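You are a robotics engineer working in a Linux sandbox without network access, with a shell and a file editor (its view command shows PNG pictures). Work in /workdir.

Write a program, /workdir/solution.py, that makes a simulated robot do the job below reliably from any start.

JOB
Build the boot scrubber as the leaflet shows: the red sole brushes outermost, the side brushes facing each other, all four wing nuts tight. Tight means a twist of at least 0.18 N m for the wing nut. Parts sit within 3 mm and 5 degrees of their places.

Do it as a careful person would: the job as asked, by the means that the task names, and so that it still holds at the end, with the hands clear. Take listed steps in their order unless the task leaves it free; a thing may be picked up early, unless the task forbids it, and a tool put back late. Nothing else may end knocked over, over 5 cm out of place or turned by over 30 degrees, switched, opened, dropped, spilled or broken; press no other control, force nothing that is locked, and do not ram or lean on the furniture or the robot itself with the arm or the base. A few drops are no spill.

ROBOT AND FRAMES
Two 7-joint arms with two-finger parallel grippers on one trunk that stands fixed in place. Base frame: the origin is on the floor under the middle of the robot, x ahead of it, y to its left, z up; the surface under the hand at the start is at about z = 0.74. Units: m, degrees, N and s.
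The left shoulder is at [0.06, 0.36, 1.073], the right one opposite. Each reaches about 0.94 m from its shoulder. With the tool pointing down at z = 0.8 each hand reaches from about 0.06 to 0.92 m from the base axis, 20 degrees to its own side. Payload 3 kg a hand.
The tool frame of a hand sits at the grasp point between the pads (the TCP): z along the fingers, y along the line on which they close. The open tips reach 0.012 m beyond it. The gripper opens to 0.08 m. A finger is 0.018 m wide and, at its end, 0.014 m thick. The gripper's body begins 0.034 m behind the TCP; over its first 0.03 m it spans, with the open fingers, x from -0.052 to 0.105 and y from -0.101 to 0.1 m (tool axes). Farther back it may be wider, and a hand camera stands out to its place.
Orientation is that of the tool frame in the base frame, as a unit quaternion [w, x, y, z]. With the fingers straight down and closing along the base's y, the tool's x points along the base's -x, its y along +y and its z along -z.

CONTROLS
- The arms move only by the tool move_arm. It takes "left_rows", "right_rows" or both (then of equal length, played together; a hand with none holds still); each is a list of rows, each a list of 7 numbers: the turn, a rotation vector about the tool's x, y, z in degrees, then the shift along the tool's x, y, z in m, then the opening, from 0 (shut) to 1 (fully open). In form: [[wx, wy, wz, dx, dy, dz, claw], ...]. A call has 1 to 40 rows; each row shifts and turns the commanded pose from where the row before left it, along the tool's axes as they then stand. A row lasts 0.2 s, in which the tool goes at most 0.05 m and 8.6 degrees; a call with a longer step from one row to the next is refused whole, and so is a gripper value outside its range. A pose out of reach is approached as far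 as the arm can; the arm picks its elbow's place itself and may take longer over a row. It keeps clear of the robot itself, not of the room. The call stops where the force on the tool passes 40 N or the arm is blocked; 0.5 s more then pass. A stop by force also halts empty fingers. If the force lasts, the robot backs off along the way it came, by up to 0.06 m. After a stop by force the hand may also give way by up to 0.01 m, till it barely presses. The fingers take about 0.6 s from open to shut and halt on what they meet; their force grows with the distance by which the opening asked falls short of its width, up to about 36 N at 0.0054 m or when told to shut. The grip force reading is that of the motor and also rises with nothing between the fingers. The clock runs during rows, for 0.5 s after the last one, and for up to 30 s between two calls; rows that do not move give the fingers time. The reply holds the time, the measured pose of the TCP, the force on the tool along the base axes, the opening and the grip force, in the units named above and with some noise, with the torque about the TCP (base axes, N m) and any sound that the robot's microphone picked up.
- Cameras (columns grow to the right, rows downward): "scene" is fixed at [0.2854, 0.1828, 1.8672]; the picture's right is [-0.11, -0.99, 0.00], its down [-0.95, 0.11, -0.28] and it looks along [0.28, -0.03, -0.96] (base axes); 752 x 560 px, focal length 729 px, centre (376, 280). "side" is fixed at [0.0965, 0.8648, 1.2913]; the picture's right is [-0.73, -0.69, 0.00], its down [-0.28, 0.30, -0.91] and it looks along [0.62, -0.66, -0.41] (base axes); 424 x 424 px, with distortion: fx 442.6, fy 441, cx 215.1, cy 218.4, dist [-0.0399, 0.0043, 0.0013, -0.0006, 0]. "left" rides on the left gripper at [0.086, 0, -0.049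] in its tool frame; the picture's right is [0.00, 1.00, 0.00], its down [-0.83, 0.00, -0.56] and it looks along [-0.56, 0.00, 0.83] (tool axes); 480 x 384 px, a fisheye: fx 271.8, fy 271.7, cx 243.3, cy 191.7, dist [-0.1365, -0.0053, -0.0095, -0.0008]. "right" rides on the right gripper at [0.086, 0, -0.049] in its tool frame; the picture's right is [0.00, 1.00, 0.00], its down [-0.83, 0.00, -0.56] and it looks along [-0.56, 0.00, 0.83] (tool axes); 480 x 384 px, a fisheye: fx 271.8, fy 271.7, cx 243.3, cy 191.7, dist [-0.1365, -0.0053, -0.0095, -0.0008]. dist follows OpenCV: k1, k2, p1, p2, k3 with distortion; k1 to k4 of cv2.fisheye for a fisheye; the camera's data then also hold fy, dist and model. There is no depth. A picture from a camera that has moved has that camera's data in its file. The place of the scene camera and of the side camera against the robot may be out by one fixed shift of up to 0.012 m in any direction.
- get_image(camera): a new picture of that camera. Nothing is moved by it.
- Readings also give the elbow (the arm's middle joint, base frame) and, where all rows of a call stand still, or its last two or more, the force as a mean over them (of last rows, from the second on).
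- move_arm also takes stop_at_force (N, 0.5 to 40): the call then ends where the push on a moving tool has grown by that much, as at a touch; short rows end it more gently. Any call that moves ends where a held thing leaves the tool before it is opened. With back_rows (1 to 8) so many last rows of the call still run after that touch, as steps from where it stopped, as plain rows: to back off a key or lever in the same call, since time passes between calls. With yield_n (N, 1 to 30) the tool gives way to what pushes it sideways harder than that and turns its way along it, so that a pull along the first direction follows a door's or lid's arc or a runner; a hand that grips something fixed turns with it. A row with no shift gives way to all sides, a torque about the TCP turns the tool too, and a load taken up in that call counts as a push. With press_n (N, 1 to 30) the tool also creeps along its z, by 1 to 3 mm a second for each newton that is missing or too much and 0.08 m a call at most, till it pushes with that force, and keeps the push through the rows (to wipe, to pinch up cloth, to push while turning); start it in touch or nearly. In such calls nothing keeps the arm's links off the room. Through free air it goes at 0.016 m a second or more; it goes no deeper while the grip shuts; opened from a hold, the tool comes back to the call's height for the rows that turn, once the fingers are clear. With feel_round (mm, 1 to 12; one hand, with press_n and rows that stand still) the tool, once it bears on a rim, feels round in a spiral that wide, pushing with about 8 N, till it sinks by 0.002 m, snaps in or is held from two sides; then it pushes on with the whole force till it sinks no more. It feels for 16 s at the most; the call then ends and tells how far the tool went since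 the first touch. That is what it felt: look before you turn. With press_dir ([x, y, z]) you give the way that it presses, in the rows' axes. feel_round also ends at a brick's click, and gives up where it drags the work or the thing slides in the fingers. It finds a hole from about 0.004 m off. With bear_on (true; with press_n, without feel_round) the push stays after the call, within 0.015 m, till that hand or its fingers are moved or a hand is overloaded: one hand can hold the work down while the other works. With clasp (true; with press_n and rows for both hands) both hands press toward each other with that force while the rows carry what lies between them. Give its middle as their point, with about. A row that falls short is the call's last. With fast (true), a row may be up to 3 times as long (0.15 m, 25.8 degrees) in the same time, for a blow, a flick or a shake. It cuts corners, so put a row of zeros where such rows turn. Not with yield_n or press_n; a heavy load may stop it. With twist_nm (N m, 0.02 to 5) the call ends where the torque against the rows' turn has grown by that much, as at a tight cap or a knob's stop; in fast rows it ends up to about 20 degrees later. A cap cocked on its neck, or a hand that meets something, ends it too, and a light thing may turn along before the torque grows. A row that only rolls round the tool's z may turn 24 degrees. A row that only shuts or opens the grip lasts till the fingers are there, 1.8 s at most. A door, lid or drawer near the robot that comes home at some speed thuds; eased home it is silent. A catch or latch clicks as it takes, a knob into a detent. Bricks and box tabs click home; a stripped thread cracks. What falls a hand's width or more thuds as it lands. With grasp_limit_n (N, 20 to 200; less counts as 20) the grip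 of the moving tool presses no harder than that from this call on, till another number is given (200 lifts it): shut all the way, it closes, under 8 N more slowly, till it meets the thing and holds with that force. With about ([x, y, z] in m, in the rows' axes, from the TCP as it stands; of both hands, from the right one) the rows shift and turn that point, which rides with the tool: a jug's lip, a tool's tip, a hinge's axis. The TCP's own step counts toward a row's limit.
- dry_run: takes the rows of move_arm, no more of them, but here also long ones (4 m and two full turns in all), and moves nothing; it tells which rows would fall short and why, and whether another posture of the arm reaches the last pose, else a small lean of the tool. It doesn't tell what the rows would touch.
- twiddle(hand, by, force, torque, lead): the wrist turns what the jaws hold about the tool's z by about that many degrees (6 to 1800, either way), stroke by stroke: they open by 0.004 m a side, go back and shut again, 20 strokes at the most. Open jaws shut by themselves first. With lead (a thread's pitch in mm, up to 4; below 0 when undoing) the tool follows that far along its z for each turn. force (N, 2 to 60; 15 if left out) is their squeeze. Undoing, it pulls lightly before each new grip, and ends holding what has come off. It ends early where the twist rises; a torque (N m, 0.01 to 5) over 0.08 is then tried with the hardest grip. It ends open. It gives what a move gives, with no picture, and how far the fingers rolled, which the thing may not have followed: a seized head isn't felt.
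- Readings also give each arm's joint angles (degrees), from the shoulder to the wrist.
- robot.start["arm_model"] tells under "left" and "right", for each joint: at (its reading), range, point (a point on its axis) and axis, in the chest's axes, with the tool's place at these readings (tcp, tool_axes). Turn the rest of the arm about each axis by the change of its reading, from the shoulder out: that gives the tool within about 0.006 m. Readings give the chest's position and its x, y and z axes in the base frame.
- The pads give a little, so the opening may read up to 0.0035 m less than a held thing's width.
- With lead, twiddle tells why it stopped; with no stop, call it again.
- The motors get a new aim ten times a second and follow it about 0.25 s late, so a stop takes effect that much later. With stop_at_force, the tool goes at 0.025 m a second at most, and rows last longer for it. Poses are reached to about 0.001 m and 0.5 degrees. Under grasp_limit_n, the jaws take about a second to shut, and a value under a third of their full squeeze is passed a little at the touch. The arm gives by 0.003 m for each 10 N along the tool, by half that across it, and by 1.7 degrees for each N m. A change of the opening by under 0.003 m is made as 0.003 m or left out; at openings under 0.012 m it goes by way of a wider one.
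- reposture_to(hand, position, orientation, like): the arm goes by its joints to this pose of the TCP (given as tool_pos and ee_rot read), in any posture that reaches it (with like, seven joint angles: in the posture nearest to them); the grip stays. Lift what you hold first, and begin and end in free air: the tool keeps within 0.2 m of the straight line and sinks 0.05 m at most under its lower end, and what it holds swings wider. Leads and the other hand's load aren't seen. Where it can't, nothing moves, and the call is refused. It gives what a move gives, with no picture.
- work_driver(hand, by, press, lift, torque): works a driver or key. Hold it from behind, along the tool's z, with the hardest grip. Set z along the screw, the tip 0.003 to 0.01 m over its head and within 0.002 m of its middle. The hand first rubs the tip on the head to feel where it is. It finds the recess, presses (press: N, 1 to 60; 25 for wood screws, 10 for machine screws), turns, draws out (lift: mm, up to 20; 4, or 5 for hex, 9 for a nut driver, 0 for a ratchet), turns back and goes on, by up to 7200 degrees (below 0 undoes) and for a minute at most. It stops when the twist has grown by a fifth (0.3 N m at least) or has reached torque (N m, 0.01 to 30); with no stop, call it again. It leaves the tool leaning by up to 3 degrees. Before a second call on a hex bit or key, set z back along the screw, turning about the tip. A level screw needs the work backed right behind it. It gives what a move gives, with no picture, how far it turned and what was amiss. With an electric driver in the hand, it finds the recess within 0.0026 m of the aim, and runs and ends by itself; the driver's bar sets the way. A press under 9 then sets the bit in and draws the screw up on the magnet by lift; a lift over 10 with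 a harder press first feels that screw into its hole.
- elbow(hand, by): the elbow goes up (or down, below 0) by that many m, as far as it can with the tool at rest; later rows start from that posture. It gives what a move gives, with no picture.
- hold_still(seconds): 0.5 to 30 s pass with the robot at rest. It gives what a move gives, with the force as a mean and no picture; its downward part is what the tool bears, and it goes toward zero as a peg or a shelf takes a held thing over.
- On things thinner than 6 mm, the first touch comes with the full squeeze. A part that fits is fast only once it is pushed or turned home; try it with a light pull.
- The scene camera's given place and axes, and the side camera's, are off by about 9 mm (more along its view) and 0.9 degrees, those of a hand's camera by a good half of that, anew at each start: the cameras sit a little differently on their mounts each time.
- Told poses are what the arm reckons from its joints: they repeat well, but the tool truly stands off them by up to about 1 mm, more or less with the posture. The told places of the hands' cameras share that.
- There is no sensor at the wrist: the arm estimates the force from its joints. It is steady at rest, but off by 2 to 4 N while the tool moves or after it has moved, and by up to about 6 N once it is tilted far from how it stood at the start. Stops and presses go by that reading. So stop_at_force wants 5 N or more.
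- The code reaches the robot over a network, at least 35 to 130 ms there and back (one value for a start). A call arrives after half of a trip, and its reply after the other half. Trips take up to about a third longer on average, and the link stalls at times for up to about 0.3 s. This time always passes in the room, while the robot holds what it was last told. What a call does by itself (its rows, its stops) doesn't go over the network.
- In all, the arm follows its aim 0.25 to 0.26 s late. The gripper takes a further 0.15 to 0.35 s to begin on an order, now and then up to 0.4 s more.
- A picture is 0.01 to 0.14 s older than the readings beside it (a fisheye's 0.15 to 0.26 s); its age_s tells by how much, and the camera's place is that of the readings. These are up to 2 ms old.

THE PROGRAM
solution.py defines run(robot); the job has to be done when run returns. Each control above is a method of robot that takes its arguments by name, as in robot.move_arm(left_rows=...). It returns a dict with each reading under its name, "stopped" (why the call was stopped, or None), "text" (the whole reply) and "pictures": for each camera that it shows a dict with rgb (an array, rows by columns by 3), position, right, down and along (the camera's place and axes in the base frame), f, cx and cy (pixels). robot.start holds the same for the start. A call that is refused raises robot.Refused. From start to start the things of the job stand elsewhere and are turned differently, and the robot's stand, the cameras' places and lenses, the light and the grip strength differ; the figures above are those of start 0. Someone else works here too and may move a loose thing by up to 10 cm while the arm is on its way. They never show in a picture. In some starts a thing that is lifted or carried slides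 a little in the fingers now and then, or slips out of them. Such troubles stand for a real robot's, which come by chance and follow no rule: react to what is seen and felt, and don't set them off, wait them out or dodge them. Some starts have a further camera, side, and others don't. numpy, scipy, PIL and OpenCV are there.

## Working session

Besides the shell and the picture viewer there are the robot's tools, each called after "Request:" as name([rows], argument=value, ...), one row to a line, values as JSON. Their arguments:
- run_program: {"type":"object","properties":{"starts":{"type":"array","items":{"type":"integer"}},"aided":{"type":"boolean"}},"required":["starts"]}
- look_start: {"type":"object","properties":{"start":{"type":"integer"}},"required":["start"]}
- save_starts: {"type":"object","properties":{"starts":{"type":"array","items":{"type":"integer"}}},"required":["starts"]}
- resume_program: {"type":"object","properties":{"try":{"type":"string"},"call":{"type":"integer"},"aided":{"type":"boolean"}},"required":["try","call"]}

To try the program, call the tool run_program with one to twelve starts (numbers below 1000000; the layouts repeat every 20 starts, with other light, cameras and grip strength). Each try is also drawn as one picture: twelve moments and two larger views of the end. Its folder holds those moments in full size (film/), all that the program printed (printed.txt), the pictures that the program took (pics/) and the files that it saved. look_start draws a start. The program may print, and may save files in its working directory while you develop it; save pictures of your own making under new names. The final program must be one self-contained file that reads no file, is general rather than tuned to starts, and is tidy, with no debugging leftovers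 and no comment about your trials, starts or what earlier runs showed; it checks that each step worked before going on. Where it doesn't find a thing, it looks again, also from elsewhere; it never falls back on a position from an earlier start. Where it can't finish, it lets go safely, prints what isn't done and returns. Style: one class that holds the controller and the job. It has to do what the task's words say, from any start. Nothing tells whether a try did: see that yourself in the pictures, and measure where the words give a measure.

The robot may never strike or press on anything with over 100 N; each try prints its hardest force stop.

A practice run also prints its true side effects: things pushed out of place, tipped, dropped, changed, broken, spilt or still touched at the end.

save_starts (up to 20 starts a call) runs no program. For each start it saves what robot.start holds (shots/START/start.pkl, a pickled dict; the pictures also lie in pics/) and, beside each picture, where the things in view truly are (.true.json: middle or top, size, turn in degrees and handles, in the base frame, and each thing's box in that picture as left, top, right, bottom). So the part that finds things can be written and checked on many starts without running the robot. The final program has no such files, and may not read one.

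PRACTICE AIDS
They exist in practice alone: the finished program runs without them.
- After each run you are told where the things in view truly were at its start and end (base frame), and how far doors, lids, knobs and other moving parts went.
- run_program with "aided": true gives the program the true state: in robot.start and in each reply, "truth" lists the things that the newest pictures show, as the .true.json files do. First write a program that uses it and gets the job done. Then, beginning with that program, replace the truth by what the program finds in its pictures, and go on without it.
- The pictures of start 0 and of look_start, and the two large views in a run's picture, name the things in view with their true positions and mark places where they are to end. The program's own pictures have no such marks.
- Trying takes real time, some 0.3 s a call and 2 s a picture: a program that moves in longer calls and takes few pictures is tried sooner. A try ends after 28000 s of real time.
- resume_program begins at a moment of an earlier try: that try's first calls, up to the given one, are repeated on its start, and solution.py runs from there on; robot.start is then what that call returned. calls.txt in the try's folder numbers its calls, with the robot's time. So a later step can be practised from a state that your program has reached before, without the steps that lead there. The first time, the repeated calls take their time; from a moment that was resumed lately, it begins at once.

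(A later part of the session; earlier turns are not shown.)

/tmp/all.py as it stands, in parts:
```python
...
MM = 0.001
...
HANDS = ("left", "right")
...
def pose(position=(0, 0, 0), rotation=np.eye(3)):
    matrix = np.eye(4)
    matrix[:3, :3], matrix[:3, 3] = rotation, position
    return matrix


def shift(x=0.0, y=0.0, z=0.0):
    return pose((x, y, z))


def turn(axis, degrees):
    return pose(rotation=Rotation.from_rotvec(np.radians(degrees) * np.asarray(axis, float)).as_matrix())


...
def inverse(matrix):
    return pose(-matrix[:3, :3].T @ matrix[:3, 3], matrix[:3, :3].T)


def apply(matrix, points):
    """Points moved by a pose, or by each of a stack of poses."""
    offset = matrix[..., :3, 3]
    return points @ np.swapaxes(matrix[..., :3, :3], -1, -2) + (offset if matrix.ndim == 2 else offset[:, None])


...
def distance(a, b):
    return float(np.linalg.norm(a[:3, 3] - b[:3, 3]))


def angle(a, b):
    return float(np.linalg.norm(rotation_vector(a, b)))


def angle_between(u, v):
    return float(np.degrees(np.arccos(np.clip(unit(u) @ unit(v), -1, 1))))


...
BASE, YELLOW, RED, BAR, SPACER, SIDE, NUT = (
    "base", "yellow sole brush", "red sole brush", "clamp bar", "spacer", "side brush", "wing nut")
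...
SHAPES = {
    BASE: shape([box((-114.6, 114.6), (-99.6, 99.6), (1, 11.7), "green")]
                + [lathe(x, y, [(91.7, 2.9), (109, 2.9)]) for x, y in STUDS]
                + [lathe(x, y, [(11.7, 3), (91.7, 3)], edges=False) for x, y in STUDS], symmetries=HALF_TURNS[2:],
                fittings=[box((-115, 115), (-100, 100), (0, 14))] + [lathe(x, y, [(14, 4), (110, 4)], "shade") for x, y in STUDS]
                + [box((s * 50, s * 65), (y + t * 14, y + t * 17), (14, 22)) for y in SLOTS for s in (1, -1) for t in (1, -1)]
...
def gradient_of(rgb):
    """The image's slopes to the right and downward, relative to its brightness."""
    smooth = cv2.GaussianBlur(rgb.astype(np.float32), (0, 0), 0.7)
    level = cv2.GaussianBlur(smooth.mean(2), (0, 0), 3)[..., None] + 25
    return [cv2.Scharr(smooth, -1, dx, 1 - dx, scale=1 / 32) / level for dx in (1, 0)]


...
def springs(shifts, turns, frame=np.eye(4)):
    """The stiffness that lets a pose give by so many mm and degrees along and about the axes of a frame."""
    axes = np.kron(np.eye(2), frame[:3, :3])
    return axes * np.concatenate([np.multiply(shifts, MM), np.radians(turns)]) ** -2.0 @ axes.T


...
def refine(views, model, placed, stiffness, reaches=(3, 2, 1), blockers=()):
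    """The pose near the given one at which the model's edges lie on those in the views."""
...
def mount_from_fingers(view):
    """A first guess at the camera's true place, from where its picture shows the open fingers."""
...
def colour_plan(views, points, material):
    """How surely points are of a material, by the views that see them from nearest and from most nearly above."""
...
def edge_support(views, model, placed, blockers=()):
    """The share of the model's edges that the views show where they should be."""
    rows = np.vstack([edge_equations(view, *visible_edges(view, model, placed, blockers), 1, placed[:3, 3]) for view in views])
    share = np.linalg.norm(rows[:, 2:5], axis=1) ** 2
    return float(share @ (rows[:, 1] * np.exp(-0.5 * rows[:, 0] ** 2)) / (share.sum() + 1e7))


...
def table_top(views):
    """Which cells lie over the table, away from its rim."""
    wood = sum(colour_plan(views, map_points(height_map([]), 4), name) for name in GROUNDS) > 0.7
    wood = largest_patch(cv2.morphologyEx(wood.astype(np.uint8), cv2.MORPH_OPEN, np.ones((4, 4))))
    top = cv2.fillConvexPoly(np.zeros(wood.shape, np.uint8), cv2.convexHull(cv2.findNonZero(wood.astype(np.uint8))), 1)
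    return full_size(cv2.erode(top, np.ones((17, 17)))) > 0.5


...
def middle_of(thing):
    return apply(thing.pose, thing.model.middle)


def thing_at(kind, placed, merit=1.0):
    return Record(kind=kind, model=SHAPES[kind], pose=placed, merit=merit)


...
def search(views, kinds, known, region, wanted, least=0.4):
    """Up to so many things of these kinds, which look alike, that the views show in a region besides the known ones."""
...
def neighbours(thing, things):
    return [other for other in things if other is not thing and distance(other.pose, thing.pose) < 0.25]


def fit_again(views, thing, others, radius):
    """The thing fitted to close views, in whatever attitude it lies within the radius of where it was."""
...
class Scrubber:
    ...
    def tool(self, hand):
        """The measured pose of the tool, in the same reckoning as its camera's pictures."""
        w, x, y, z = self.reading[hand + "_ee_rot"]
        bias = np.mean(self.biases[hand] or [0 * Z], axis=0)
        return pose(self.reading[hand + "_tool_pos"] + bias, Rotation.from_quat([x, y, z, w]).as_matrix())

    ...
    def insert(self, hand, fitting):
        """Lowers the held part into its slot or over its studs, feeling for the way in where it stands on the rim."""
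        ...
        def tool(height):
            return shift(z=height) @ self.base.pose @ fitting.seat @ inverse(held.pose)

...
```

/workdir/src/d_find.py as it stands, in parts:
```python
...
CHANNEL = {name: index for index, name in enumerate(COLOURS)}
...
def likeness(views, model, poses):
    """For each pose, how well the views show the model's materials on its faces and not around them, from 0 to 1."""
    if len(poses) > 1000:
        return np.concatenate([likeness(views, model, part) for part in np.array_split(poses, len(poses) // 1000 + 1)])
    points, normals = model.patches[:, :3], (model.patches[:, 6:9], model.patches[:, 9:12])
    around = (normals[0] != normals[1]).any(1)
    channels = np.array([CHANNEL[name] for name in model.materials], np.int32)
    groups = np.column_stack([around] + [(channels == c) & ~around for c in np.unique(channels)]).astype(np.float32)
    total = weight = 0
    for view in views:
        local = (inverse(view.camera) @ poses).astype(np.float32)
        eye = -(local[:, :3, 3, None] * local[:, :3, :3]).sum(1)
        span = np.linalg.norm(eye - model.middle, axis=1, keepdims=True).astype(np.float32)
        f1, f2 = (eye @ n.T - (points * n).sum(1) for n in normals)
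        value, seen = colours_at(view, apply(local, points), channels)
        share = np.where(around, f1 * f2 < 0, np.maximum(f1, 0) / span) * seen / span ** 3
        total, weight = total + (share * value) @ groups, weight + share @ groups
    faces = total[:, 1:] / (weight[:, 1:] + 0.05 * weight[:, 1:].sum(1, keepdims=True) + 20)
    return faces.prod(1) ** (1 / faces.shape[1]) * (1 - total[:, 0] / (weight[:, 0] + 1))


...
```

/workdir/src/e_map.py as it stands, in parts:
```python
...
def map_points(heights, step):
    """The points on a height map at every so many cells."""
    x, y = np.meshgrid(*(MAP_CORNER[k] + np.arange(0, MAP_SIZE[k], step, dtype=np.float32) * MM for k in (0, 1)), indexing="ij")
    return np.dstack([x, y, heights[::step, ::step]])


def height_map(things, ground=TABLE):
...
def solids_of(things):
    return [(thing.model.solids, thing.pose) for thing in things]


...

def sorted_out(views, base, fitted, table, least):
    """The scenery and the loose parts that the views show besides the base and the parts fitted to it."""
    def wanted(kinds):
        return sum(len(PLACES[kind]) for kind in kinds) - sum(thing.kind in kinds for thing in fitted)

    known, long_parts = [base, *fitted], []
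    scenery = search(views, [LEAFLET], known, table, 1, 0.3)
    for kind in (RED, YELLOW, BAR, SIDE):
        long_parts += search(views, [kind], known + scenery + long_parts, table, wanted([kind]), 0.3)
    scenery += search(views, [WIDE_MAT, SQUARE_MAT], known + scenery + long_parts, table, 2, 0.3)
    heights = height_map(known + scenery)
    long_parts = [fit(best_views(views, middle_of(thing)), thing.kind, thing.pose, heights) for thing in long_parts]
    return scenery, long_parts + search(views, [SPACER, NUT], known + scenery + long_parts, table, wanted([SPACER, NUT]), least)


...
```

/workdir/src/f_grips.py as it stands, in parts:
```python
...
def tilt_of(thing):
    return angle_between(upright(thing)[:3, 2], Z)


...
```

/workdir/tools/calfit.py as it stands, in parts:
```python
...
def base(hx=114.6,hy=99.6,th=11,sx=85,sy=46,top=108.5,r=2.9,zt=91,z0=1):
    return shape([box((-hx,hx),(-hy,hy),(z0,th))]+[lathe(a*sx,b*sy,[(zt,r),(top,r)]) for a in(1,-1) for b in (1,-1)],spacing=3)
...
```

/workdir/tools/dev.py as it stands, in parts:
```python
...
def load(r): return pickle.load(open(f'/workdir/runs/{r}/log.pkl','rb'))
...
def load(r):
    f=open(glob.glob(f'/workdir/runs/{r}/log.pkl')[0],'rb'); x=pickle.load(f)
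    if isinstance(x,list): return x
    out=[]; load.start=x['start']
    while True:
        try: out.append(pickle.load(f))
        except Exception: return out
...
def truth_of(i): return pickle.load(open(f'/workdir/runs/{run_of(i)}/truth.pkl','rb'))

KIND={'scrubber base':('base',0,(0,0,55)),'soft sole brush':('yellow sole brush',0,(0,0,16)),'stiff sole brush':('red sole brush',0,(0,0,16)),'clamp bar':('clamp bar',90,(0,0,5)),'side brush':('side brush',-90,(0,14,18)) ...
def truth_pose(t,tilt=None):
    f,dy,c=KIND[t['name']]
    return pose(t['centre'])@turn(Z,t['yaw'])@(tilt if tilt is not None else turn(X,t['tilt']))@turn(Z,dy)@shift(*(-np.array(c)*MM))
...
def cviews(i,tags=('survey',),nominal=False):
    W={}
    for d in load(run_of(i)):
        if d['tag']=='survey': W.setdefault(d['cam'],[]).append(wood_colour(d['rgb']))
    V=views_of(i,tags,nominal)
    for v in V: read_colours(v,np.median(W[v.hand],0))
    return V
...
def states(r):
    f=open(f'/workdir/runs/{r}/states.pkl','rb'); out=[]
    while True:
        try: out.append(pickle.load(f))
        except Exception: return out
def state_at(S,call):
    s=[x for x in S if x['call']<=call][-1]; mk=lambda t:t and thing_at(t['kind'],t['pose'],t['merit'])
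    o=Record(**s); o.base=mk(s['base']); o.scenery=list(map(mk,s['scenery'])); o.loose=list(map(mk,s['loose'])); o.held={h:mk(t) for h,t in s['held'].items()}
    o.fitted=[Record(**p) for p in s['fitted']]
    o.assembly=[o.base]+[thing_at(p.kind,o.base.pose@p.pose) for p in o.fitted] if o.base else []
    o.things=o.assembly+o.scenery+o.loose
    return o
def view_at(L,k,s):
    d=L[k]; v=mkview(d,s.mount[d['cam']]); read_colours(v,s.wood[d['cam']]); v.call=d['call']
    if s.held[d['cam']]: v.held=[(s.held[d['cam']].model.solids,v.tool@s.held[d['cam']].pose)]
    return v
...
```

View /workdir/v/a.png

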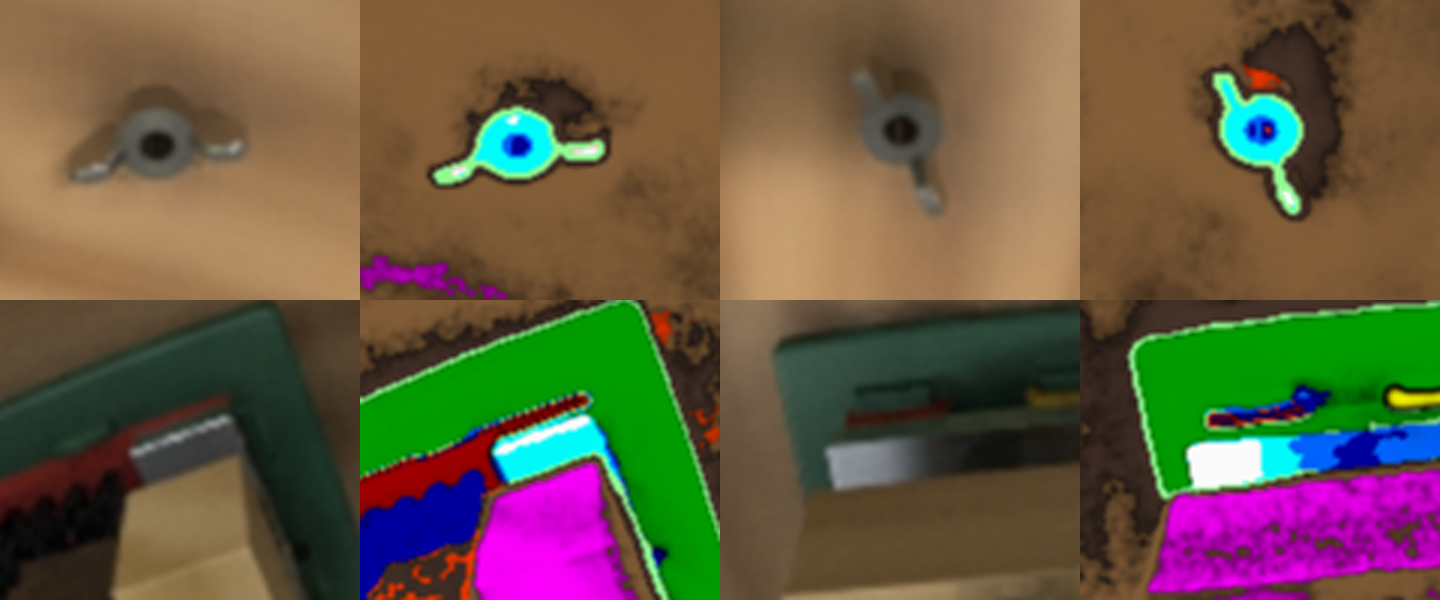

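View /workdir/runs/012_start0/film.png

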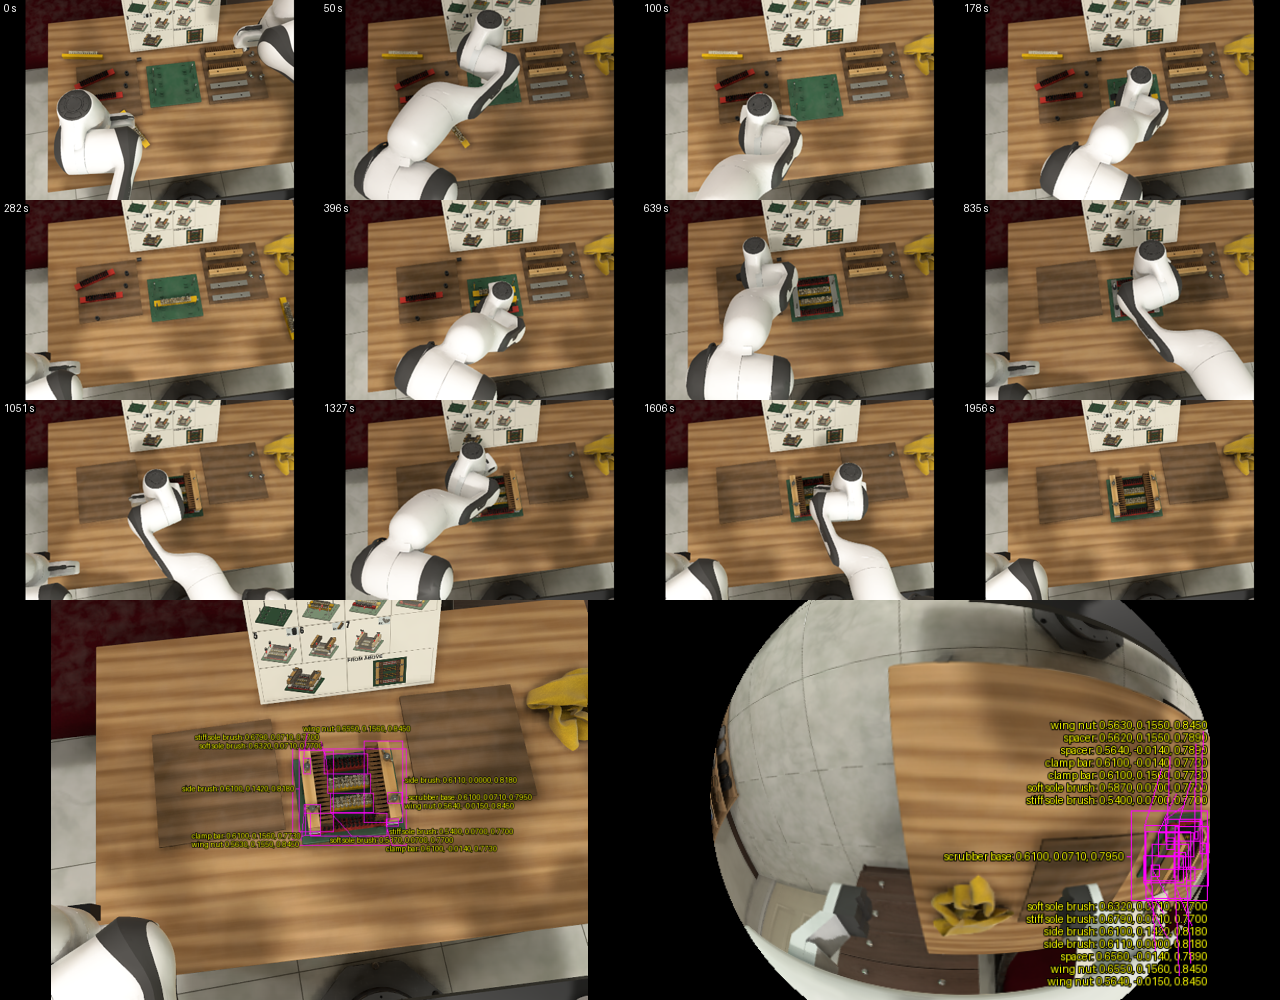

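```bash
cd /workdir; cut -c1-200 runs/012_start11/out.txt | sed -n '1,62p'; for s in 2 17; do grep "lowered\|felt\|let go\|hover" runs/012_start$s/out.txt | cut -d' ' -f4- | tr '\n' ';' | sed 's/hover/\nhover/g' | cut -c1-170; echo; done
```

```text
50 c31 p14 survey ba75 le69 wi62 sq70 re70 re69 ye57 ye59 cl85 cl79 si68 si63 sp75 sp76 sp74 wi60 wi63 wi62 wi58 sp62 cpu 18
50 c31 p14 fetch [-40.  -0.   0.][0. 0. 0.]
71 c35 p16 base left [-0.3  0.5  0. ][ 0. -0.  0.] 0.683
98 c45 p18 base left [ 3.   0.3 -0. ][-0.  -0.   0.2] 0.686
105 c49 p20 inspect yellow sole brush 0.657 [448.1 302.3 744.9][ 0.1 -3.2  3.8] moved 1.662
105 c49 p20 plan left 1.147 0.0 [-0.  0. 12.][  0. 180.   0.] 0.042 (np.float64(1.023576120160006), 0.003, 0.036000000000000004)
110 c52 p21 last look 0.671 [-0.   0.1  0. ][-0.   0.  -0.1]
121 c57 p22 hold yellow sole brush 0.796 0.793 [-0.  -0.1 -0.3][ 0.  -0.3 -0.1]
121 c57 p22 hover 0.866 [-0.4  0.3  0. ][-0.   0.  -0.1]
124 c59 p22 lowered 2.642 rim 8.0 fall 3.0
124 c59 p22 let go at 2.642
134 c65 p24 base left [ 0.1 -0.2 -0. ][ 0.  0. -0.] 0.667
134 c65 p24 sight yellow sole brush (0.69, '[-0.2 -0.9  0.7][-3.6  0.3  0.1]') (0.62, '[-0.2 -0.9  0.7][-3.6  0.4  0.1]')
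134 c65 p24 ====== yellow sole brush 1 cpu 21
142 c69 p26 inspect yellow sole brush 0.624 [782.3 354.6 748.7][  -0.     0.  -119.7] moved 7.585
142 c69 p26 plan left 6.878 1.0 [ 0.   0.  18.6][180.   0.  -0.] 0.042 (np.float64(5.540045611532436), 0.003, 0.03)
148 c72 p27 last look 0.188 [-0. -0. -0.][ 0.  0. -0.]
Trying again: the yellow sole brush has moved.
171 c89 p35 survey ba53 le77 sq69 sq70 re67 re71 ye58 cl77 cl72 si71 si64 sp76 sp74 sp78 wi65 wi57 wi56 wi59 sp67 cpu 35
194 c94 p37 base left [ 2.9 -1.9 -0. ][-0.   0.   1.9] 0.704
201 c98 p39 inspect yellow sole brush 0.594 [782.2 354.9 747.4][-2.2  3.9 58.6] moved 4.456
201 c98 p39 plan left 7.288 1.0 [ 0.   0.  18.6][180.   0.  -0.] 0.042 (np.float64(5.540261545737912), 0.003, 0.03)
205 c101 p40 last look 0.672 [-0.  -0.1  0. ][ 0.  0. -0.]
218 c106 p41 hold yellow sole brush 0.704 0.703 [-0.1  0.  -1.4][-0.   0.6  0. ]
218 c106 p41 hover 0.813 [-0.2  0.6 -0. ][-0.  -0.  -0.5]
221 c108 p41 lowered 3.083 rim 8.0 fall 3.0
221 c108 p41 let go at 3.083
231 c114 p43 base left [ 0.2 -0.   0. ][ 0.  -0.  -0.1] 0.696
231 c114 p43 sight yellow sole brush (0.71, '[-0.4  0.9  0.8][ 3.6 -0.3  0. ]') (0.64, '[-0.4  0.8  0.8][ 3.6 -0.4  0. ]')
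231 c114 p43 ====== yellow sole brush 2 cpu 38
240 c118 p45 inspect red sole brush 0.667 [612.4 338.5 748.7][-0. -0. 90.] moved 0.445
240 c118 p45 plan left 6.992 1.0 [-0.   0.  18.6][180.   0.   0.] 0.042 (np.float64(5.50495461993304), 0.003, 0.03)
242 c121 p46 last look 0.632 [0.  0.1 0. ][-0. -0. -0.]
254 c126 p47 hold red sole brush 0.728 0.728 [ 0.   0.  -0.2][-0.  -0.2  0. ]
254 c126 p47 hover 0.84 [0.1 0.4 0. ][ 0.   0.  -0.1]
257 c128 p47 lowered 3.605 rim 8.0 fall 3.0
257 c128 p47 let go at 3.605
267 c134 p49 base left [-0.3 -0.  -0. ][ 0. -0.  0.] 0.681
267 c134 p49 sight red sole brush (0.73, '[-0.3  0.   0.2][ 0.3 -0.2  0.3]') (0.66, '[-0.3  0.   0.2][ 0.3 -0.2  0.3]')
267 c134 p49 ====== red sole brush 3 cpu 42
275 c138 p51 inspect red sole brush 0.721 [678.2 337.7 748.7][ 0.  -0.  89.9] moved 0.544
275 c138 p51 plan left 7.044 1.0 [-0.   0.  18.6][180.   0.   0.] 0.042 (np.float64(5.555261488785661), 0.003, 0.03)
278 c141 p52 last look 0.69 [ 0.1 -0.1  0. ][ 0.  -0.  -0.1]
Trying again: the left arm fell short of its aim (out of reach).
322 c167 p60 survey ba54 le70 sq62 sq72 re64 cl85 cl82 si67 si63 sp70 sp73 sp69 wi62 wi60 wi61 wi56 sp59 cpu 57
345 c172 p62 base left [ 0.6  1.  -0. ][ 0. -0. -0.] 0.692
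351 c176 p64 inspect red sole brush 0.674 [390.2 -20.5 740. ][  0.    0.  120.4] moved 1.259
351 c176 p64 plan left 6.614 1.0 [-0.   0.  18.6][180.   0.   0.] 0.042 (np.float64(5.555094594904658), 0.003, 0.03)
355 c179 p65 last look 0.688 [ 0.1 -0.1 -0. ][ 0.   0.  -0.1]
Trying again: the left arm fell short of its aim (out of reach).
398 c205 p73 survey ba29 le68 sq60 sq67 re61 cl79 cl83 si65 si64 sp76 wi65 sp72 sp74 wi63 wi59 wi57 sp62 cpu 74
428 c210 p75 inspect red sole brush 0.659 [613.  94. 754.][   0.    -0.  -168.6] moved 1.243
428 c210 p75 plan left 35.353 8.2 [-18.3   0.   17.6][179.    0.   18.8] 0.036 (np.float64(13.733382678717714), 0.003, 0.03)
436 c213 p76 last look 0.619 [0.2 0.1 0. ][-0.   0.  -0.1]
Trying again: something is in the way of the fingers at the red sole brush.
Trying again: the left arm fell short of its aim (out of reach).
Trying again: the left arm fell short of its aim (out of reach).
Trying again: the left arm fell short of its aim (out of reach).
Trying again: the left arm fell short of its aim (out of reach).
Stopped: a step kept failing.
real 544 s, cpu 86 s, calls 235, pics 84

hover 0.723 [-0.6 -0.2 -0. ][-0.   0.  -0.3];lowered 0.362 rim 8.0 fall 0.0;let go at 0.362;
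hover 0.757 [-0.5  0.7  0. ][0.  0.  0.1];lowered 3.169 rim 8.0 fall 3.0;let go at 3.169;
hover 0.714 [-0.7  0.3  0. ][-0.   0.  -0.3];lowered 4.704 rim 8.0 fall 3.0;felt -0.296 [-0. -0.  5.][ 0.5 -0.9 -0.2];let go at -0.296;
hover 0.767 [-0.1 -0.1 -0. ][ 0.  -0.   0.1];lowered 3.806 rim 8.0 fall 3.0;let go at 3.806;
hover 0.658 [ 0.1  0.2 -0. ][ 0.  -0.  -0.4];lowered 31.159 rim 82.0 fall 30.0;let go at 31.159;
hover 0.61 [-0.2  0.5  0. ][0.  0.  0.1];lowered 63.556 rim 82.0 fall 25.0;let go at 62.556;
hover 0.59 [0.  0.3 0. ][-0. -0.  0.];lowered 26.504 rim 72.0 fall 25.0;let go at 26.504;
hover 0.549 [ 0.4  0.8 -0. ][-0.  -0.  -0.1];lowered 25.9 rim 72.0 fall 25.0;let go at 25.9;
hover 0.611 [-0.3 -0.2 -0. ][-0.  -0.   0.1];lowered 26.523 rim 72.0 fall 25.0;let go at 26.523;
hover 0.496 [-0.3 -0.1 -0. ][ 0.   0.  -0.1];lowered 25.995 rim 72.0 fall 25.0;let go at 25.995;
hover 0.551 [-0.4 -0.2 -0. ][ 0.  -0.  -0.3];lowered 1.283 rim 50.0 fall 0.0;let go at 1.283;
hover 0.624 [-0.3 -0.1  0. ][-0.  -0.  -0.2];lowered 0.371 rim 50.0 fall 0.0;let go at 0.371;
hover 0.565 [-0.2 -0.   0. ][-0.  -0.   0.1];lowered 5.681 rim 14.0 fall 4.0;let go at 5.681;
hover 0.598 [ 0.4 -0.2  0. ][0.  0.  0.1];lowered 13.689 rim 14.0 fall 4.0;felt 5.089 [ 1.3 -0.1  8.6][0. 0. 0.];let go at 5.089;
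hover 0.575 [-0.2  0.6 -0. ][ 0.  -0.  -0.2];lowered 5.296 rim 14.0 fall 4.0;let go at 5.296;


hover 0.661 [-0.4  0.7  0. ][ 0.  -0.   0.1];lowered 0.568 rim 8.0 fall 0.0;let go at 0.568;
hover 0.757 [-0.1  0.7  0. ][ 0.   0.  -0.1];lowered 2.473 rim 8.0 fall 3.0;let go at 2.473;
hover 0.588 [-0.6  0.4  0. ][ 0.  -0.   0.3];lowered 2.541 rim 8.0 fall 3.0;let go at 2.541;
hover 0.302 [-0.4  1.   0. ][-0.   0.  -0.2];lowered 3.577 rim 8.0 fall 3.0;let go at 3.577;
hover 0.624 [ 0.4  0.1 -0. ][ 0.  -0.   0.6];lowered 29.641 rim 82.0 fall 30.0;let go at 29.641;
hover 0.695 [ 0.2  0.6 -0. ][-0.  -0.  -0.3];lowered 25.276 rim 82.0 fall 25.0;let go at 25.276;
hover 0.503 [-1.2 -0.3 -0. ][ 0.  -0.  -0.1];lowered 25.983 rim 72.0 fall 25.0;let go at 25.983;
hover 0.598 [-1.  -0.2 -0. ][ 0.  -0.  -0.1];lowered 26.148 rim 72.0 fall 25.0;let go at 26.148;
hover 0.604 [-0.2  0.4 -0. ][-0.  -0.  -0.1];lowered 20.021 rim 72.0 fall 20.0;let go at 20.021;
hover 0.587 [ 0.9 -0.5 -0. ][ 0.  0. -0.];lowered 25.952 rim 72.0 fall 25.0;let go at 25.952;
hover 0.441 [-1.3  1.7 -0. ][-0.  -0.   0.5];lowered 48.153 rim 50.0 fall 0.0;felt -1.847 [-1.4  0.3 50. ][-0.8  1.3  0.3];let go at -1.847;
hover 0.637 [-0.2  0.3  0. ][-0.  -0.  -0.1];lowered 31.414 rim 50.0 fall 0.0;let go at 31.414;
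hover 0.598 [ 0.2  0.1 -0. ][-0. -0. -0.];lowered 5.349 rim 14.0 fall 4.0;let go at 5.349;
hover 0.526 [-0.1 -0.1  0. ][ 0.  -0.  -0.1];lowered 5.953 rim 14.0 fall 4.0;let go at 5.953;
```

```bash
cd /workdir; cat tools/find20.py tools/close20.py tools/mock.py; cat /tmp/run2.sh; grep -ho "'heard': '[^']*'" runs/012*/calls2.txt | sort | uniq -c
```

```text
import sys; sys.path.insert(0,'/workdir/tools')
from dev import *
cv2.setNumThreads(1)
ims=[]; R={}
for i in map(int,sys.argv[2:]):
    V=cviews(i); t0=time.process_time(); table=table_top(V); K=[]
    for kinds,n in (([BASE],1),([LEAFLET],1),([RED],2),([YELLOW],2),([BAR],2),([SIDE],2),([WIDE_MAT,SQUARE_MAT],2),([SPACER,NUT],8)):
        K+=search(V,kinds,K,table,n,.3 if n<8 else .36)
        if WIDE_MAT in kinds:
            H=height_map(K[-2:]); K[2:-2]=[fit(best_views(V,t.pose[:3,3]),t.kind,t.pose,H) for t in K[2:-2]]
    print(i,"%.1fs"%(time.process_time()-t0),len(K)," ".join("%s%.0f/%.0f"%(t.kind[:2],100*t.colour,100*t.edges) for t in K if t.merit<.47),end="")
    print('    ',[(k[:6],None if e is None else e.round(0).tolist(),None if e is None else round(d)) for k,e,d in compare(i,K) if e is None or np.linalg.norm(e)>3 or d>9],flush=True)
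    im=drawmap(V,K); cv2.putText(im,str(i),(5,25),0,.9,(255,255,0),2); ims.append(im)
    pickle.dump([(t.kind,t.pose,t.merit) for t in K],open(f'v/found{i}.pkl','wb'))
cv2.imwrite(f'v/{sys.argv[1]}.png',grid(ims,3))
import sys; sys.path.insert(0,'/workdir/tools')
from dev import *
cv2.setNumThreads(1)
ims=[]
for i in map(int,sys.argv[2:]):
    K=[Record(kind=k,model=SHAPES[k],pose=T,merit=m) for k,T,m in pickle.load(open(f'v/found{i}.pkl','rb'))]
    V=cviews(i,('spacer','wing nut','soft sole brush','side brush')); out=[]
    for a,b in zip(V[::2],V[1::2]):
        kind=KIND[a.tag][0]
        aim=lambda t:sum(angle_between(apply(t.pose,t.model.middle)-v.camera[:3,3],(v.camera@turn(X,10))[:3,2]) for v in (a,b))
        t=min([t for t in K if t.kind==kind],key=aim); others=[o for o in K if o is not t]; t0=time.process_time()
        H=height_map(others); W=[without(v,others,set(t.model.materials)) for v in (a,b)]
        c=apply(t.pose,t.model.middle); P=map_points(H,2); spots=P[np.linalg.norm(P[...,:2]-c[:2],axis=-1)<.01]
        bl=solids_of([o for o in others if len(o.model.rests)>1 and distance(o.pose,t.pose)<.2])
        f=max(locate(W,[kind],spots,H,bl),fit(W,kind,t.pose,H,bl),key=merit_of)
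        k,e,d=min([x for x in compare(i,[f]) if x[1] is not None],key=lambda x:np.linalg.norm(x[1]))
        out.append('%s %.0f %s'%(kind[:2],100*f.merit,'' if np.linalg.norm(e)<1.6 and d<4 else '%s %.0f'%(e.round(0).astype(int).tolist(),d)))
        if kind==NUT or kind==YELLOW and i in (0,5,8,14): 
            for v in (a,b): im=overlay(v,[(f.model,f.pose)],2 if kind==NUT else .5,(150,150)); cv2.putText(im,str(i),(2,14),0,.5,(255,255,0)); ims.append(im)
    print(i,'%.1fs'%(time.process_time()-t0),'|'.join(out),flush=True)
cv2.imwrite(f'v/{sys.argv[1]}.png',grid(ims,12))
import sys; sys.path.insert(0,'/workdir/tools')
import dev
from dev import *
cv2.setNumThreads(1)
class Fake:
    Refused=ValueError
    def __init__(s,i):
        load(run_of(i)); s.start=dict(load.start); s.T={}; s.w={h:.08 for h in HANDS}; s.t=0; s.want=.02
        for h in HANDS:
            w,x,y,z=s.start[h+'_ee_rot']; s.T[h]=pose(s.start[h+'_tool_pos'],Rotation.from_quat([x,y,z,w]).as_matrix())
    def reply(s):
        r=dict(stopped=None,text='',clock=s.t)
        for h in HANDS:
            x,y,z,w=Rotation.from_matrix(s.T[h][:3,:3]).as_quat(); r[h+'_ee_rot']=[w,x,y,z]; r[h+'_tool_pos']=s.T[h][:3,3].copy(); r[h+'_width']=s.w[h]
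        r['fingers rolled']=100
        return r
    def move_arm(s,**k):
        for h in HANDS:
            rows=k.get(h+'_rows',[])
            assert len(rows)<=40
            for r in rows:
                assert np.linalg.norm(r[3:6])<=.05 and (np.linalg.norm(r[:3])<=8.6 or abs(r[2])<=24 and np.hypot(*r[:2])<1e-3),r
                s.T[h]=s.T[h]@nudge([*r[3:6],*np.radians(r[:3])]); s.t+=.2
                if r[6]>0: s.w[h]=r[6]*.08
                elif s.w[h]>s.want and len(rows)==1: s.w[h]=s.want
        s.t+=.6; return s.reply()
    def twiddle(s,**k): return s.reply()
    def dry_run(s,**k): return dict(text='ok')
class S(Scrubber):
    def note(s,*a):
        if a[0]=='plan': s.log.append('%s%s %.0f/%.0f%s'%(s.cur[:2] if s.cur!=SIDE else 'SI',a[1][0].upper(),a[2],a[3],'' if a[6] else '*'))
        if a[0]=='push': s.log.append('PUSH %.0f %s'%(a[1],a[2]))
        if a[0]=='fetch': s.log.append(a[1][:16])
        if VERB: print(*a)
    def look(s,hand): s.robot.t+=1; return Record(tool=s.tool(hand))
    def survey(s):
        if s.base: raise SystemError('resurvey')
        K=[thing_at(k,T,m) for k,T,m in pickle.load(open(f'v/found{s.i}.pkl','rb'))]
        s.base=K[0]; s.scenery=[t for t in K[1:] if t.kind not in PLACES]; s.loose=[t for t in K if t.kind in PLACES]
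        V=cviews(s.i); s.table=table_top(V); s.ground=cloth_heights(V,K,s.table); s.surveyed=True
    def measure_base(s,hand): s.base_seen_by=hand; return s.look_around(hand,s.base,.25)
    def inspect(s,hand,thing): s.cur=thing.kind; return s.look_around(hand,thing,.2 if is_long(thing.kind) else .16)
    def check_hold(s,hand): return s.look(hand)
    def close_on(s,hand,held,width): s.robot.want=(width-.5)*MM; super().close_on(hand,held,width)
    def sight_at(s,views,kind,seat): return thing_at(kind,seat)
    def set_aside_a_neighbour(s,t):
        r=super().set_aside_a_neighbour(t); s.log.append('ASIDE%d'%r); return r
    def pass_over(s,g): s.log.append('PASS'); super().pass_over(g)
    def choose(s,kind,place):
        if not any(t.kind==kind for t in s.loose): s.loose.append(thing_at(kind,shift(.45,-.45,TABLE))); s.log.append('ADD')
        return super().choose(kind,place)
dev.refine=lambda v,m,p,*a,**k:p
dev.judged=lambda v,k,p,*a:thing_at(k,p)
dev.edge_support=lambda *a:1
VERB=sys.argv[1]=='v'
if __name__=='__main__':
  for i in map(int,sys.argv[2:]):
    r=Fake(i); s=S(r); s.i=i; s.log=[]; t0=time.process_time()
    try: s.build()
    except SystemError as e: print(e)
    print(i,'cpu %.0f sim %.0f'%(time.process_time()-t0,r.t),'|'.join(s.log),flush=True)
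export OMP_NUM_THREADS=1 OPENBLAS_NUM_THREADS=1; cd /workdir; python $1 ${2:-a} 0 1 2 3 4 5 6 7 8 > /tmp/o1 2>&1 & python $1 ${2:-b} 9 10 11 12 13 14 15 16 17 18 19 > /tmp/o2 2>&1; wait; cat /tmp/o1 /tmp/o2
      1 'heard': 'thud'
```

```bash
cd /workdir; cat > tools/reinspect.py <<'E'
"""re-runs fit_again on the recorded inspect views: python tools/reinspect.py kindprefix run..."""
import sys; sys.path.insert(0,'/workdir/tools')
from dev import *
cv2.setNumThreads(1)
def err(truth,f):
    c=[t for t in truth or [] if KIND.get(t['name'],[0])[0]==f.kind]
    if not c: return None,None
    cen=np.array(KIND[c[0]['name']][2])*MM; t=min(c,key=lambda t:np.linalg.norm(apply(f.pose,cen)-t['centre']))
    tl=angle_between(f.pose[:3,2],Z); dt=min(abs(tl-t['tilt']),abs(180-tl-t['tilt']) if f.kind in(BAR,SPACER,SIDE) else 999)
    return (apply(f.pose,cen)-t['centre'])/MM,dt
if __name__=='__main__':
  for run in sys.argv[2:]:
    L=load(run); S=states(run); out=[]
    ks=[k for k in range(len(L)-1) if L[k]['tag']=='inspect' and L[k+1]['tag']=='inspect' and L[k-1]['tag']!='inspect']
    for k in ks:
        s=state_at(S,L[k]['call']); V=[view_at(L,j,s) for j in (k,k+1)]
        aim=lambda t:sum(angle_between(middle_of(t)-v.camera[:3,3],(v.camera@turn(X,7))[:3,2]) for v in V)
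        t=min(s.loose,key=aim)
        if not t.kind.startswith(tuple(sys.argv[1].split(','))): continue
        f=fit_again(V,t,neighbours(t,s.things),15*MM); e,d=err(L[k+1]['truth'],f)
        out.append('p%d %s %.0f/%.0f t%.0f %s'%(k,t.kind[:2],100*f.colour,100*f.edges,tilt_of(f),'?' if e is None else '' if np.linalg.norm(e)<1.6 and d<4 else '%s %.0f'%(e.round(0).astype(int).tolist(),d)))
    print(run,'|'.join(out),flush=True)
E
python tools/reinspect.py wing 012_start0 012_start2 012_start17
python - <<'E'
import re
p='/workdir/src/d_find.py'; s=open(p).read()
s=s.replace("""    total = weight = 0
    for view in views:
        local = (inverse(view.camera) @ poses).astype(np.float32)""","""    mirrors = (channels == CHANNEL["steel"]) & ~around  # steel shows its own colour only where it faces up
    shown = np.where(mirrors, np.clip(2 * poses[:, 2, :3] @ normals[0].T, 0.1, 1), 1).astype(np.float32)
    total = weight = 0
    for view in views:
        local = (inverse(view.camera) @ poses).astype(np.float32)""")
s=s.replace("np.maximum(f1, 0) / span) * seen / span ** 3","np.maximum(f1, 0) / span) * seen * shown / span ** 3")
open(p,'w').write(s)
E
python tools/reinspect.py wing 012_start0 012_start2 012_start17
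```

```text
012_start0 p159 wi 59/63 t0 |p167 wi 65/55 t90 |p172 wi 57/55 t0 |p180 wi 67/65 t90 |p185 wi 41/59 t0 |p193 wi 68/58 t90 [212, -307, -89] 90|p196 wi 66/51 t90 [-134, -226, -98] 90|p199 wi 51/56 t0 [-138, -226, -95] 0
012_start2 p122 wi 60/48 t0 |p130 wi 58/59 t0 |p138 wi 70/64 t90 [-57, 6, 0] 0|p141 wi 47/54 t0 [-353, 147, -7] 90|p149 wi 68/57 t90 |p152 wi 48/23 t0 [0, 4, 0] 0|p186 wi 45/27 t0 [-25, -3, -95] 0
012_start17 p100 wi 75/55 t90 |p103 wi 53/45 t0 |p111 wi 82/66 t90 |p114 wi 50/40 t5 [0, 0, 1] 5|p122 wi 69/60 t90 
012_start0 p159 wi 75/63 t0 |p167 wi 71/55 t90 |p172 wi 76/55 t0 |p180 wi 72/65 t90 |p185 wi 64/59 t0 |p193 wi 76/58 t90 [212, -307, -89] 90|p196 wi 74/51 t90 [-134, -226, -98] 90|p199 wi 71/56 t0 [-138, -226, -95] 0
012_start2 p122 wi 72/48 t0 |p130 wi 73/59 t0 |p138 wi 75/64 t90 [-57, 6, 0] 0|p141 wi 71/54 t0 [-353, 147, -7] 90|p149 wi 73/57 t90 |p152 wi 68/55 t0 |p186 wi 57/30 t35 [-25, -5, -93] 35
012_start17 p100 wi 82/55 t90 |p103 wi 71/46 t0 |p111 wi 88/66 t90 |p114 wi 64/42 t0 |p122 wi 76/60 t90 
```

```bash
cd /workdir; cat > /tmp/a.py <<'E'
exec(open('/workdir/tools/dev.py').read())
cv2.setNumThreads(1)
def fit_base(views,placed,fitted):
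    for reaches in ((10,8,5),(3,2,1,1)):
        bl=[(SHAPES[p.kind].solids,placed@p.pose) for p in fitted]
        placed=refine(views,SHAPES[BASE],placed,springs((10,10,.01),(.01,.01,5)),reaches,bl)
    return thing_at(BASE,placed,edge_support(views,SHAPES[BASE],placed,bl))
for run in ('012_start0','012_start2','012_start11','012_start17'):
    L=load(run); S=states(run)
    for k in range(14,len(L)-8):
        if all(L[j]['tag']=='survey' for j in range(k,k+8)) and [L[j]['cam'][0] for j in range(k,k+8)]==list('llllrrrr'):
            s=state_at(S,L[k]['call']); V=[view_at(L,j,s) for j in range(k,k+8)]
            T=truth_pose([t for t in L[k+3]['truth'] if t['name']=='scrubber base'][0]); T=min((T,T@turn(Z,180)),key=lambda x:angle(x,s.base.pose))
            def e(P): P=min((P,P@turn(Z,180)),key=lambda x:angle(x,T)); return '%.1fmm %.1f'%(distance(P,T)/MM,angle(P,T))
            t0=time.time(); f=search(V,[BASE],[],table_top(V),1,0)[0]; o=[e(f.pose),'%.2f'%f.merit,'|']
            for P in (f.pose,f.pose@turn(Z,90),T@shift(.004,.003)@turn(Z,2)):
                P=min((P,P@turn(Z,180)),key=lambda x:angle(x,T))
                g=fit_base(V,P,s.fitted); o+=[e(g.pose),'%.2f'%g.merit,'|']
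            print(run,k,len(s.fitted),*o,'%.1fs'%(time.time()-t0))
E
python /tmp/a.py
```

```text
012_start0 21 0 0.5mm 0.3 0.77 | 0.6mm 0.4 0.66 | 1.9mm 87.2 0.16 | 0.6mm 0.4 0.66 | 1.0s
012_start0 48 1 1.0mm 0.3 0.75 | 1.0mm 0.3 0.72 | 15.9mm 89.6 0.31 | 1.0mm 0.3 0.72 | 1.5s
012_start0 75 3 0.5mm 0.3 0.58 | 0.4mm 0.3 0.68 | 15.9mm 89.3 0.31 | 0.4mm 0.3 0.68 | 1.5s
012_start0 91 3 0.6mm 0.3 0.49 | 0.6mm 0.4 0.68 | 5.7mm 89.0 0.20 | 0.6mm 0.4 0.68 | 1.3s
012_start2 31 2 0.4mm 0.2 0.62 | 0.3mm 0.2 0.64 | 6.7mm 89.8 0.22 | 0.3mm 0.2 0.64 | 1.3s
012_start2 89 9 0.4mm 0.2 0.47 | 0.7mm 0.2 0.63 | 16.2mm 89.9 0.34 | 0.7mm 0.2 0.63 | 1.3sTraceback (most recent call last):
  File "/tmp/a.py", line 15, in <module>
    t0=time.time(); f=search(V,[BASE],[],table_top(V),1,0)[0]; o=[e(f.pose),'%.2f'%f.merit,'|']
                      ~~~~~~~~~~~~~~~~~~~~~~~~~~~~~~~~~~~~^^^
IndexError: list index out of range
```

```bash
cd /workdir; python - <<'E'
p='/workdir/src/e_map.py'; s=open(p).read()
s=s.replace('''def sorted_out(views''','''def spot_base(views):
    """The rough pose of the base, from its green rim, which no part covers."""
    points, options = map_points(height_map([]), 4), []
    green = colour_plan(views, points + 12 * MM * Z, "green").astype(np.float32)
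    offsets = np.dstack(np.meshgrid(*[np.arange(-45, 46) * 4 * MM] * 2, indexing="ij"))
    for yaw in range(0, 180, 3):
        outside = (np.abs(offsets @ turn(Z, yaw)[:2, :2]) - SHAPES[BASE].size[:2] / 2).max(-1)
        merit = cv2.filter2D(green, -1, -np.sign(outside) * (np.abs(outside) < 14 * MM))
        options.append((merit.max(), pose(points.reshape(-1, 3)[merit.argmax()]) @ turn(Z, yaw)))
    return max(options, key=lambda option: option[0])[1]


def fit_base(views, placed, fitted, others=()):
    """The base, with these parts on it, fitted to the views from near a pose."""
    for reaches in ((8, 5, 3), (2, 1, 1)):
        blockers = [(SHAPES[part.kind].solids, placed @ part.pose) for part in fitted] + solids_of(others)
        placed = refine(views, SHAPES[BASE], placed, springs((8, 8, 0.01), (0.01, 0.01, 4)), reaches, blockers)
    return thing_at(BASE, placed, edge_support(views, SHAPES[BASE], placed, blockers))


def sorted_out(views''')
open(p,'w').write(s)
E
cat > /tmp/a.py <<'E'
exec(open('/workdir/tools/dev.py').read())
cv2.setNumThreads(1)
def e(P): P=min((P,P@turn(Z,180)),key=lambda x:angle(x,T)); return '%.1fmm %.1f'%(distance(P,T)/MM,angle(P,T))
for run in ('012_start0','012_start2','012_start11','012_start17'):
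    L=load(run); S=states(run)
    for k in range(14,len(L)-8):
        if all(L[j]['tag']=='survey' for j in range(k,k+8)) and [L[j]['cam'][0] for j in range(k,k+8)]==list('llllrrrr'):
            s=state_at(S,L[k]['call']); V=[view_at(L,j,s) for j in range(k,k+8)]
            T=truth_pose([t for t in L[k+3]['truth'] if t['name']=='scrubber base'][0]); T=min((T,T@turn(Z,180)),key=lambda x:angle(x,s.base.pose))
            t0=time.time(); P=spot_base(V); P=min((P,P@turn(Z,180)),key=lambda x:angle(x,T)); g=fit_base(V,P,s.fitted)
            print(run,k,len(s.fitted),e(P),e(g.pose),'%.2f'%g.merit,'%.1fs'%(time.time()-t0))
for i in range(20):
    V=cviews(i,nominal=True)[:8]
    for h in HANDS:
        W=[v for v in V if v.hand==h]
        m=mount_from_fingers(Record(**{**vars(W[0]),"gradient":gradient_of(np.mean([v.rgb for v in W],axis=0))}))
        for v in W: v.camera=v.tool@m
    T=truth_pose([t for t in truth_of(i) if t['name']=='scrubber base'][0]); P=spot_base(V); g=fit_base(V,P,[]); print(i,e(P),e(g.pose),'%.2f'%g.merit,end=' | ')
E
python /tmp/a.py
```

```text
012_start0 21 0 1.0mm 3.0 0.6mm 0.4 0.66 0.4s
012_start0 48 1 1.0mm 3.0 1.0mm 0.3 0.72 0.5s
012_start0 75 3 1.0mm 3.0 0.4mm 0.3 0.68 0.5s
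012_start0 91 3 1.0mm 3.0 0.6mm 0.4 0.68 0.4s
012_start2 31 2 2.0mm 0.0 0.3mm 0.2 0.64 0.4s
012_start2 89 9 2.0mm 0.0 0.6mm 0.2 0.63 0.5s
012_start2 154 15 2.2mm 0.0 1.0mm 0.0 0.58 0.5s
012_start2 162 15 2.2mm 0.0 0.8mm 0.1 0.58 0.5s
012_start2 170 15 2.2mm 0.0 1.2mm 0.1 0.59 0.5s
012_start2 178 15 2.2mm 0.0 0.8mm 0.1 0.60 0.5s
012_start11 27 1 2.0mm 1.0 0.8mm 0.2 0.67 0.5s
012_start11 52 3 2.0mm 1.0 0.4mm 0.2 0.69 0.5s
012_start11 65 3 2.0mm 1.0 0.6mm 0.1 0.66 0.5s
0 1.4mm 3.0 3.8mm 0.2 0.53 | 1 2.2mm 1.0 5.1mm 0.2 0.50 | 2 2.0mm 0.0 2.4mm 0.0 0.65 | 3 3.0mm 2.0 4.4mm 0.3 0.47 | 4 3.2mm 2.0 2.6mm 0.5 0.45 | 5 5.7mm 2.0 5.0mm 0.3 0.53 | 6 3.6mm 2.0 2.8mm 0.4 0.58 | 7 1.4mm 1.0 2.3mm 0.2 0.59 | 8 5.8mm 3.0 2.4mm 0.0 0.59 | 9 2.2mm 3.0 2.5mm 0.4 0.60 | 10 4.5mm 0.0 5.2mm 0.5 0.53 | 11 2.8mm 1.0 2.1mm 0.2 0.65 | 12 3.6mm 3.0 3.0mm 0.1 0.58 | 13 2.2mm 1.0 1.7mm 0.6 0.66 | 14 2.8mm 0.0 0.8mm 0.6 0.63 | 15 3.6mm 2.0 3.1mm 0.3 0.67 | 16 3.2mm 0.0 4.4mm 0.6 0.51 | 17 1.4mm 3.0 2.8mm 0.9 0.46 | 18 5.8mm 0.0 3.6mm 0.5 0.61 | 19 1.4mm 2.0 1.9mm 0.1 0.53 | 
```

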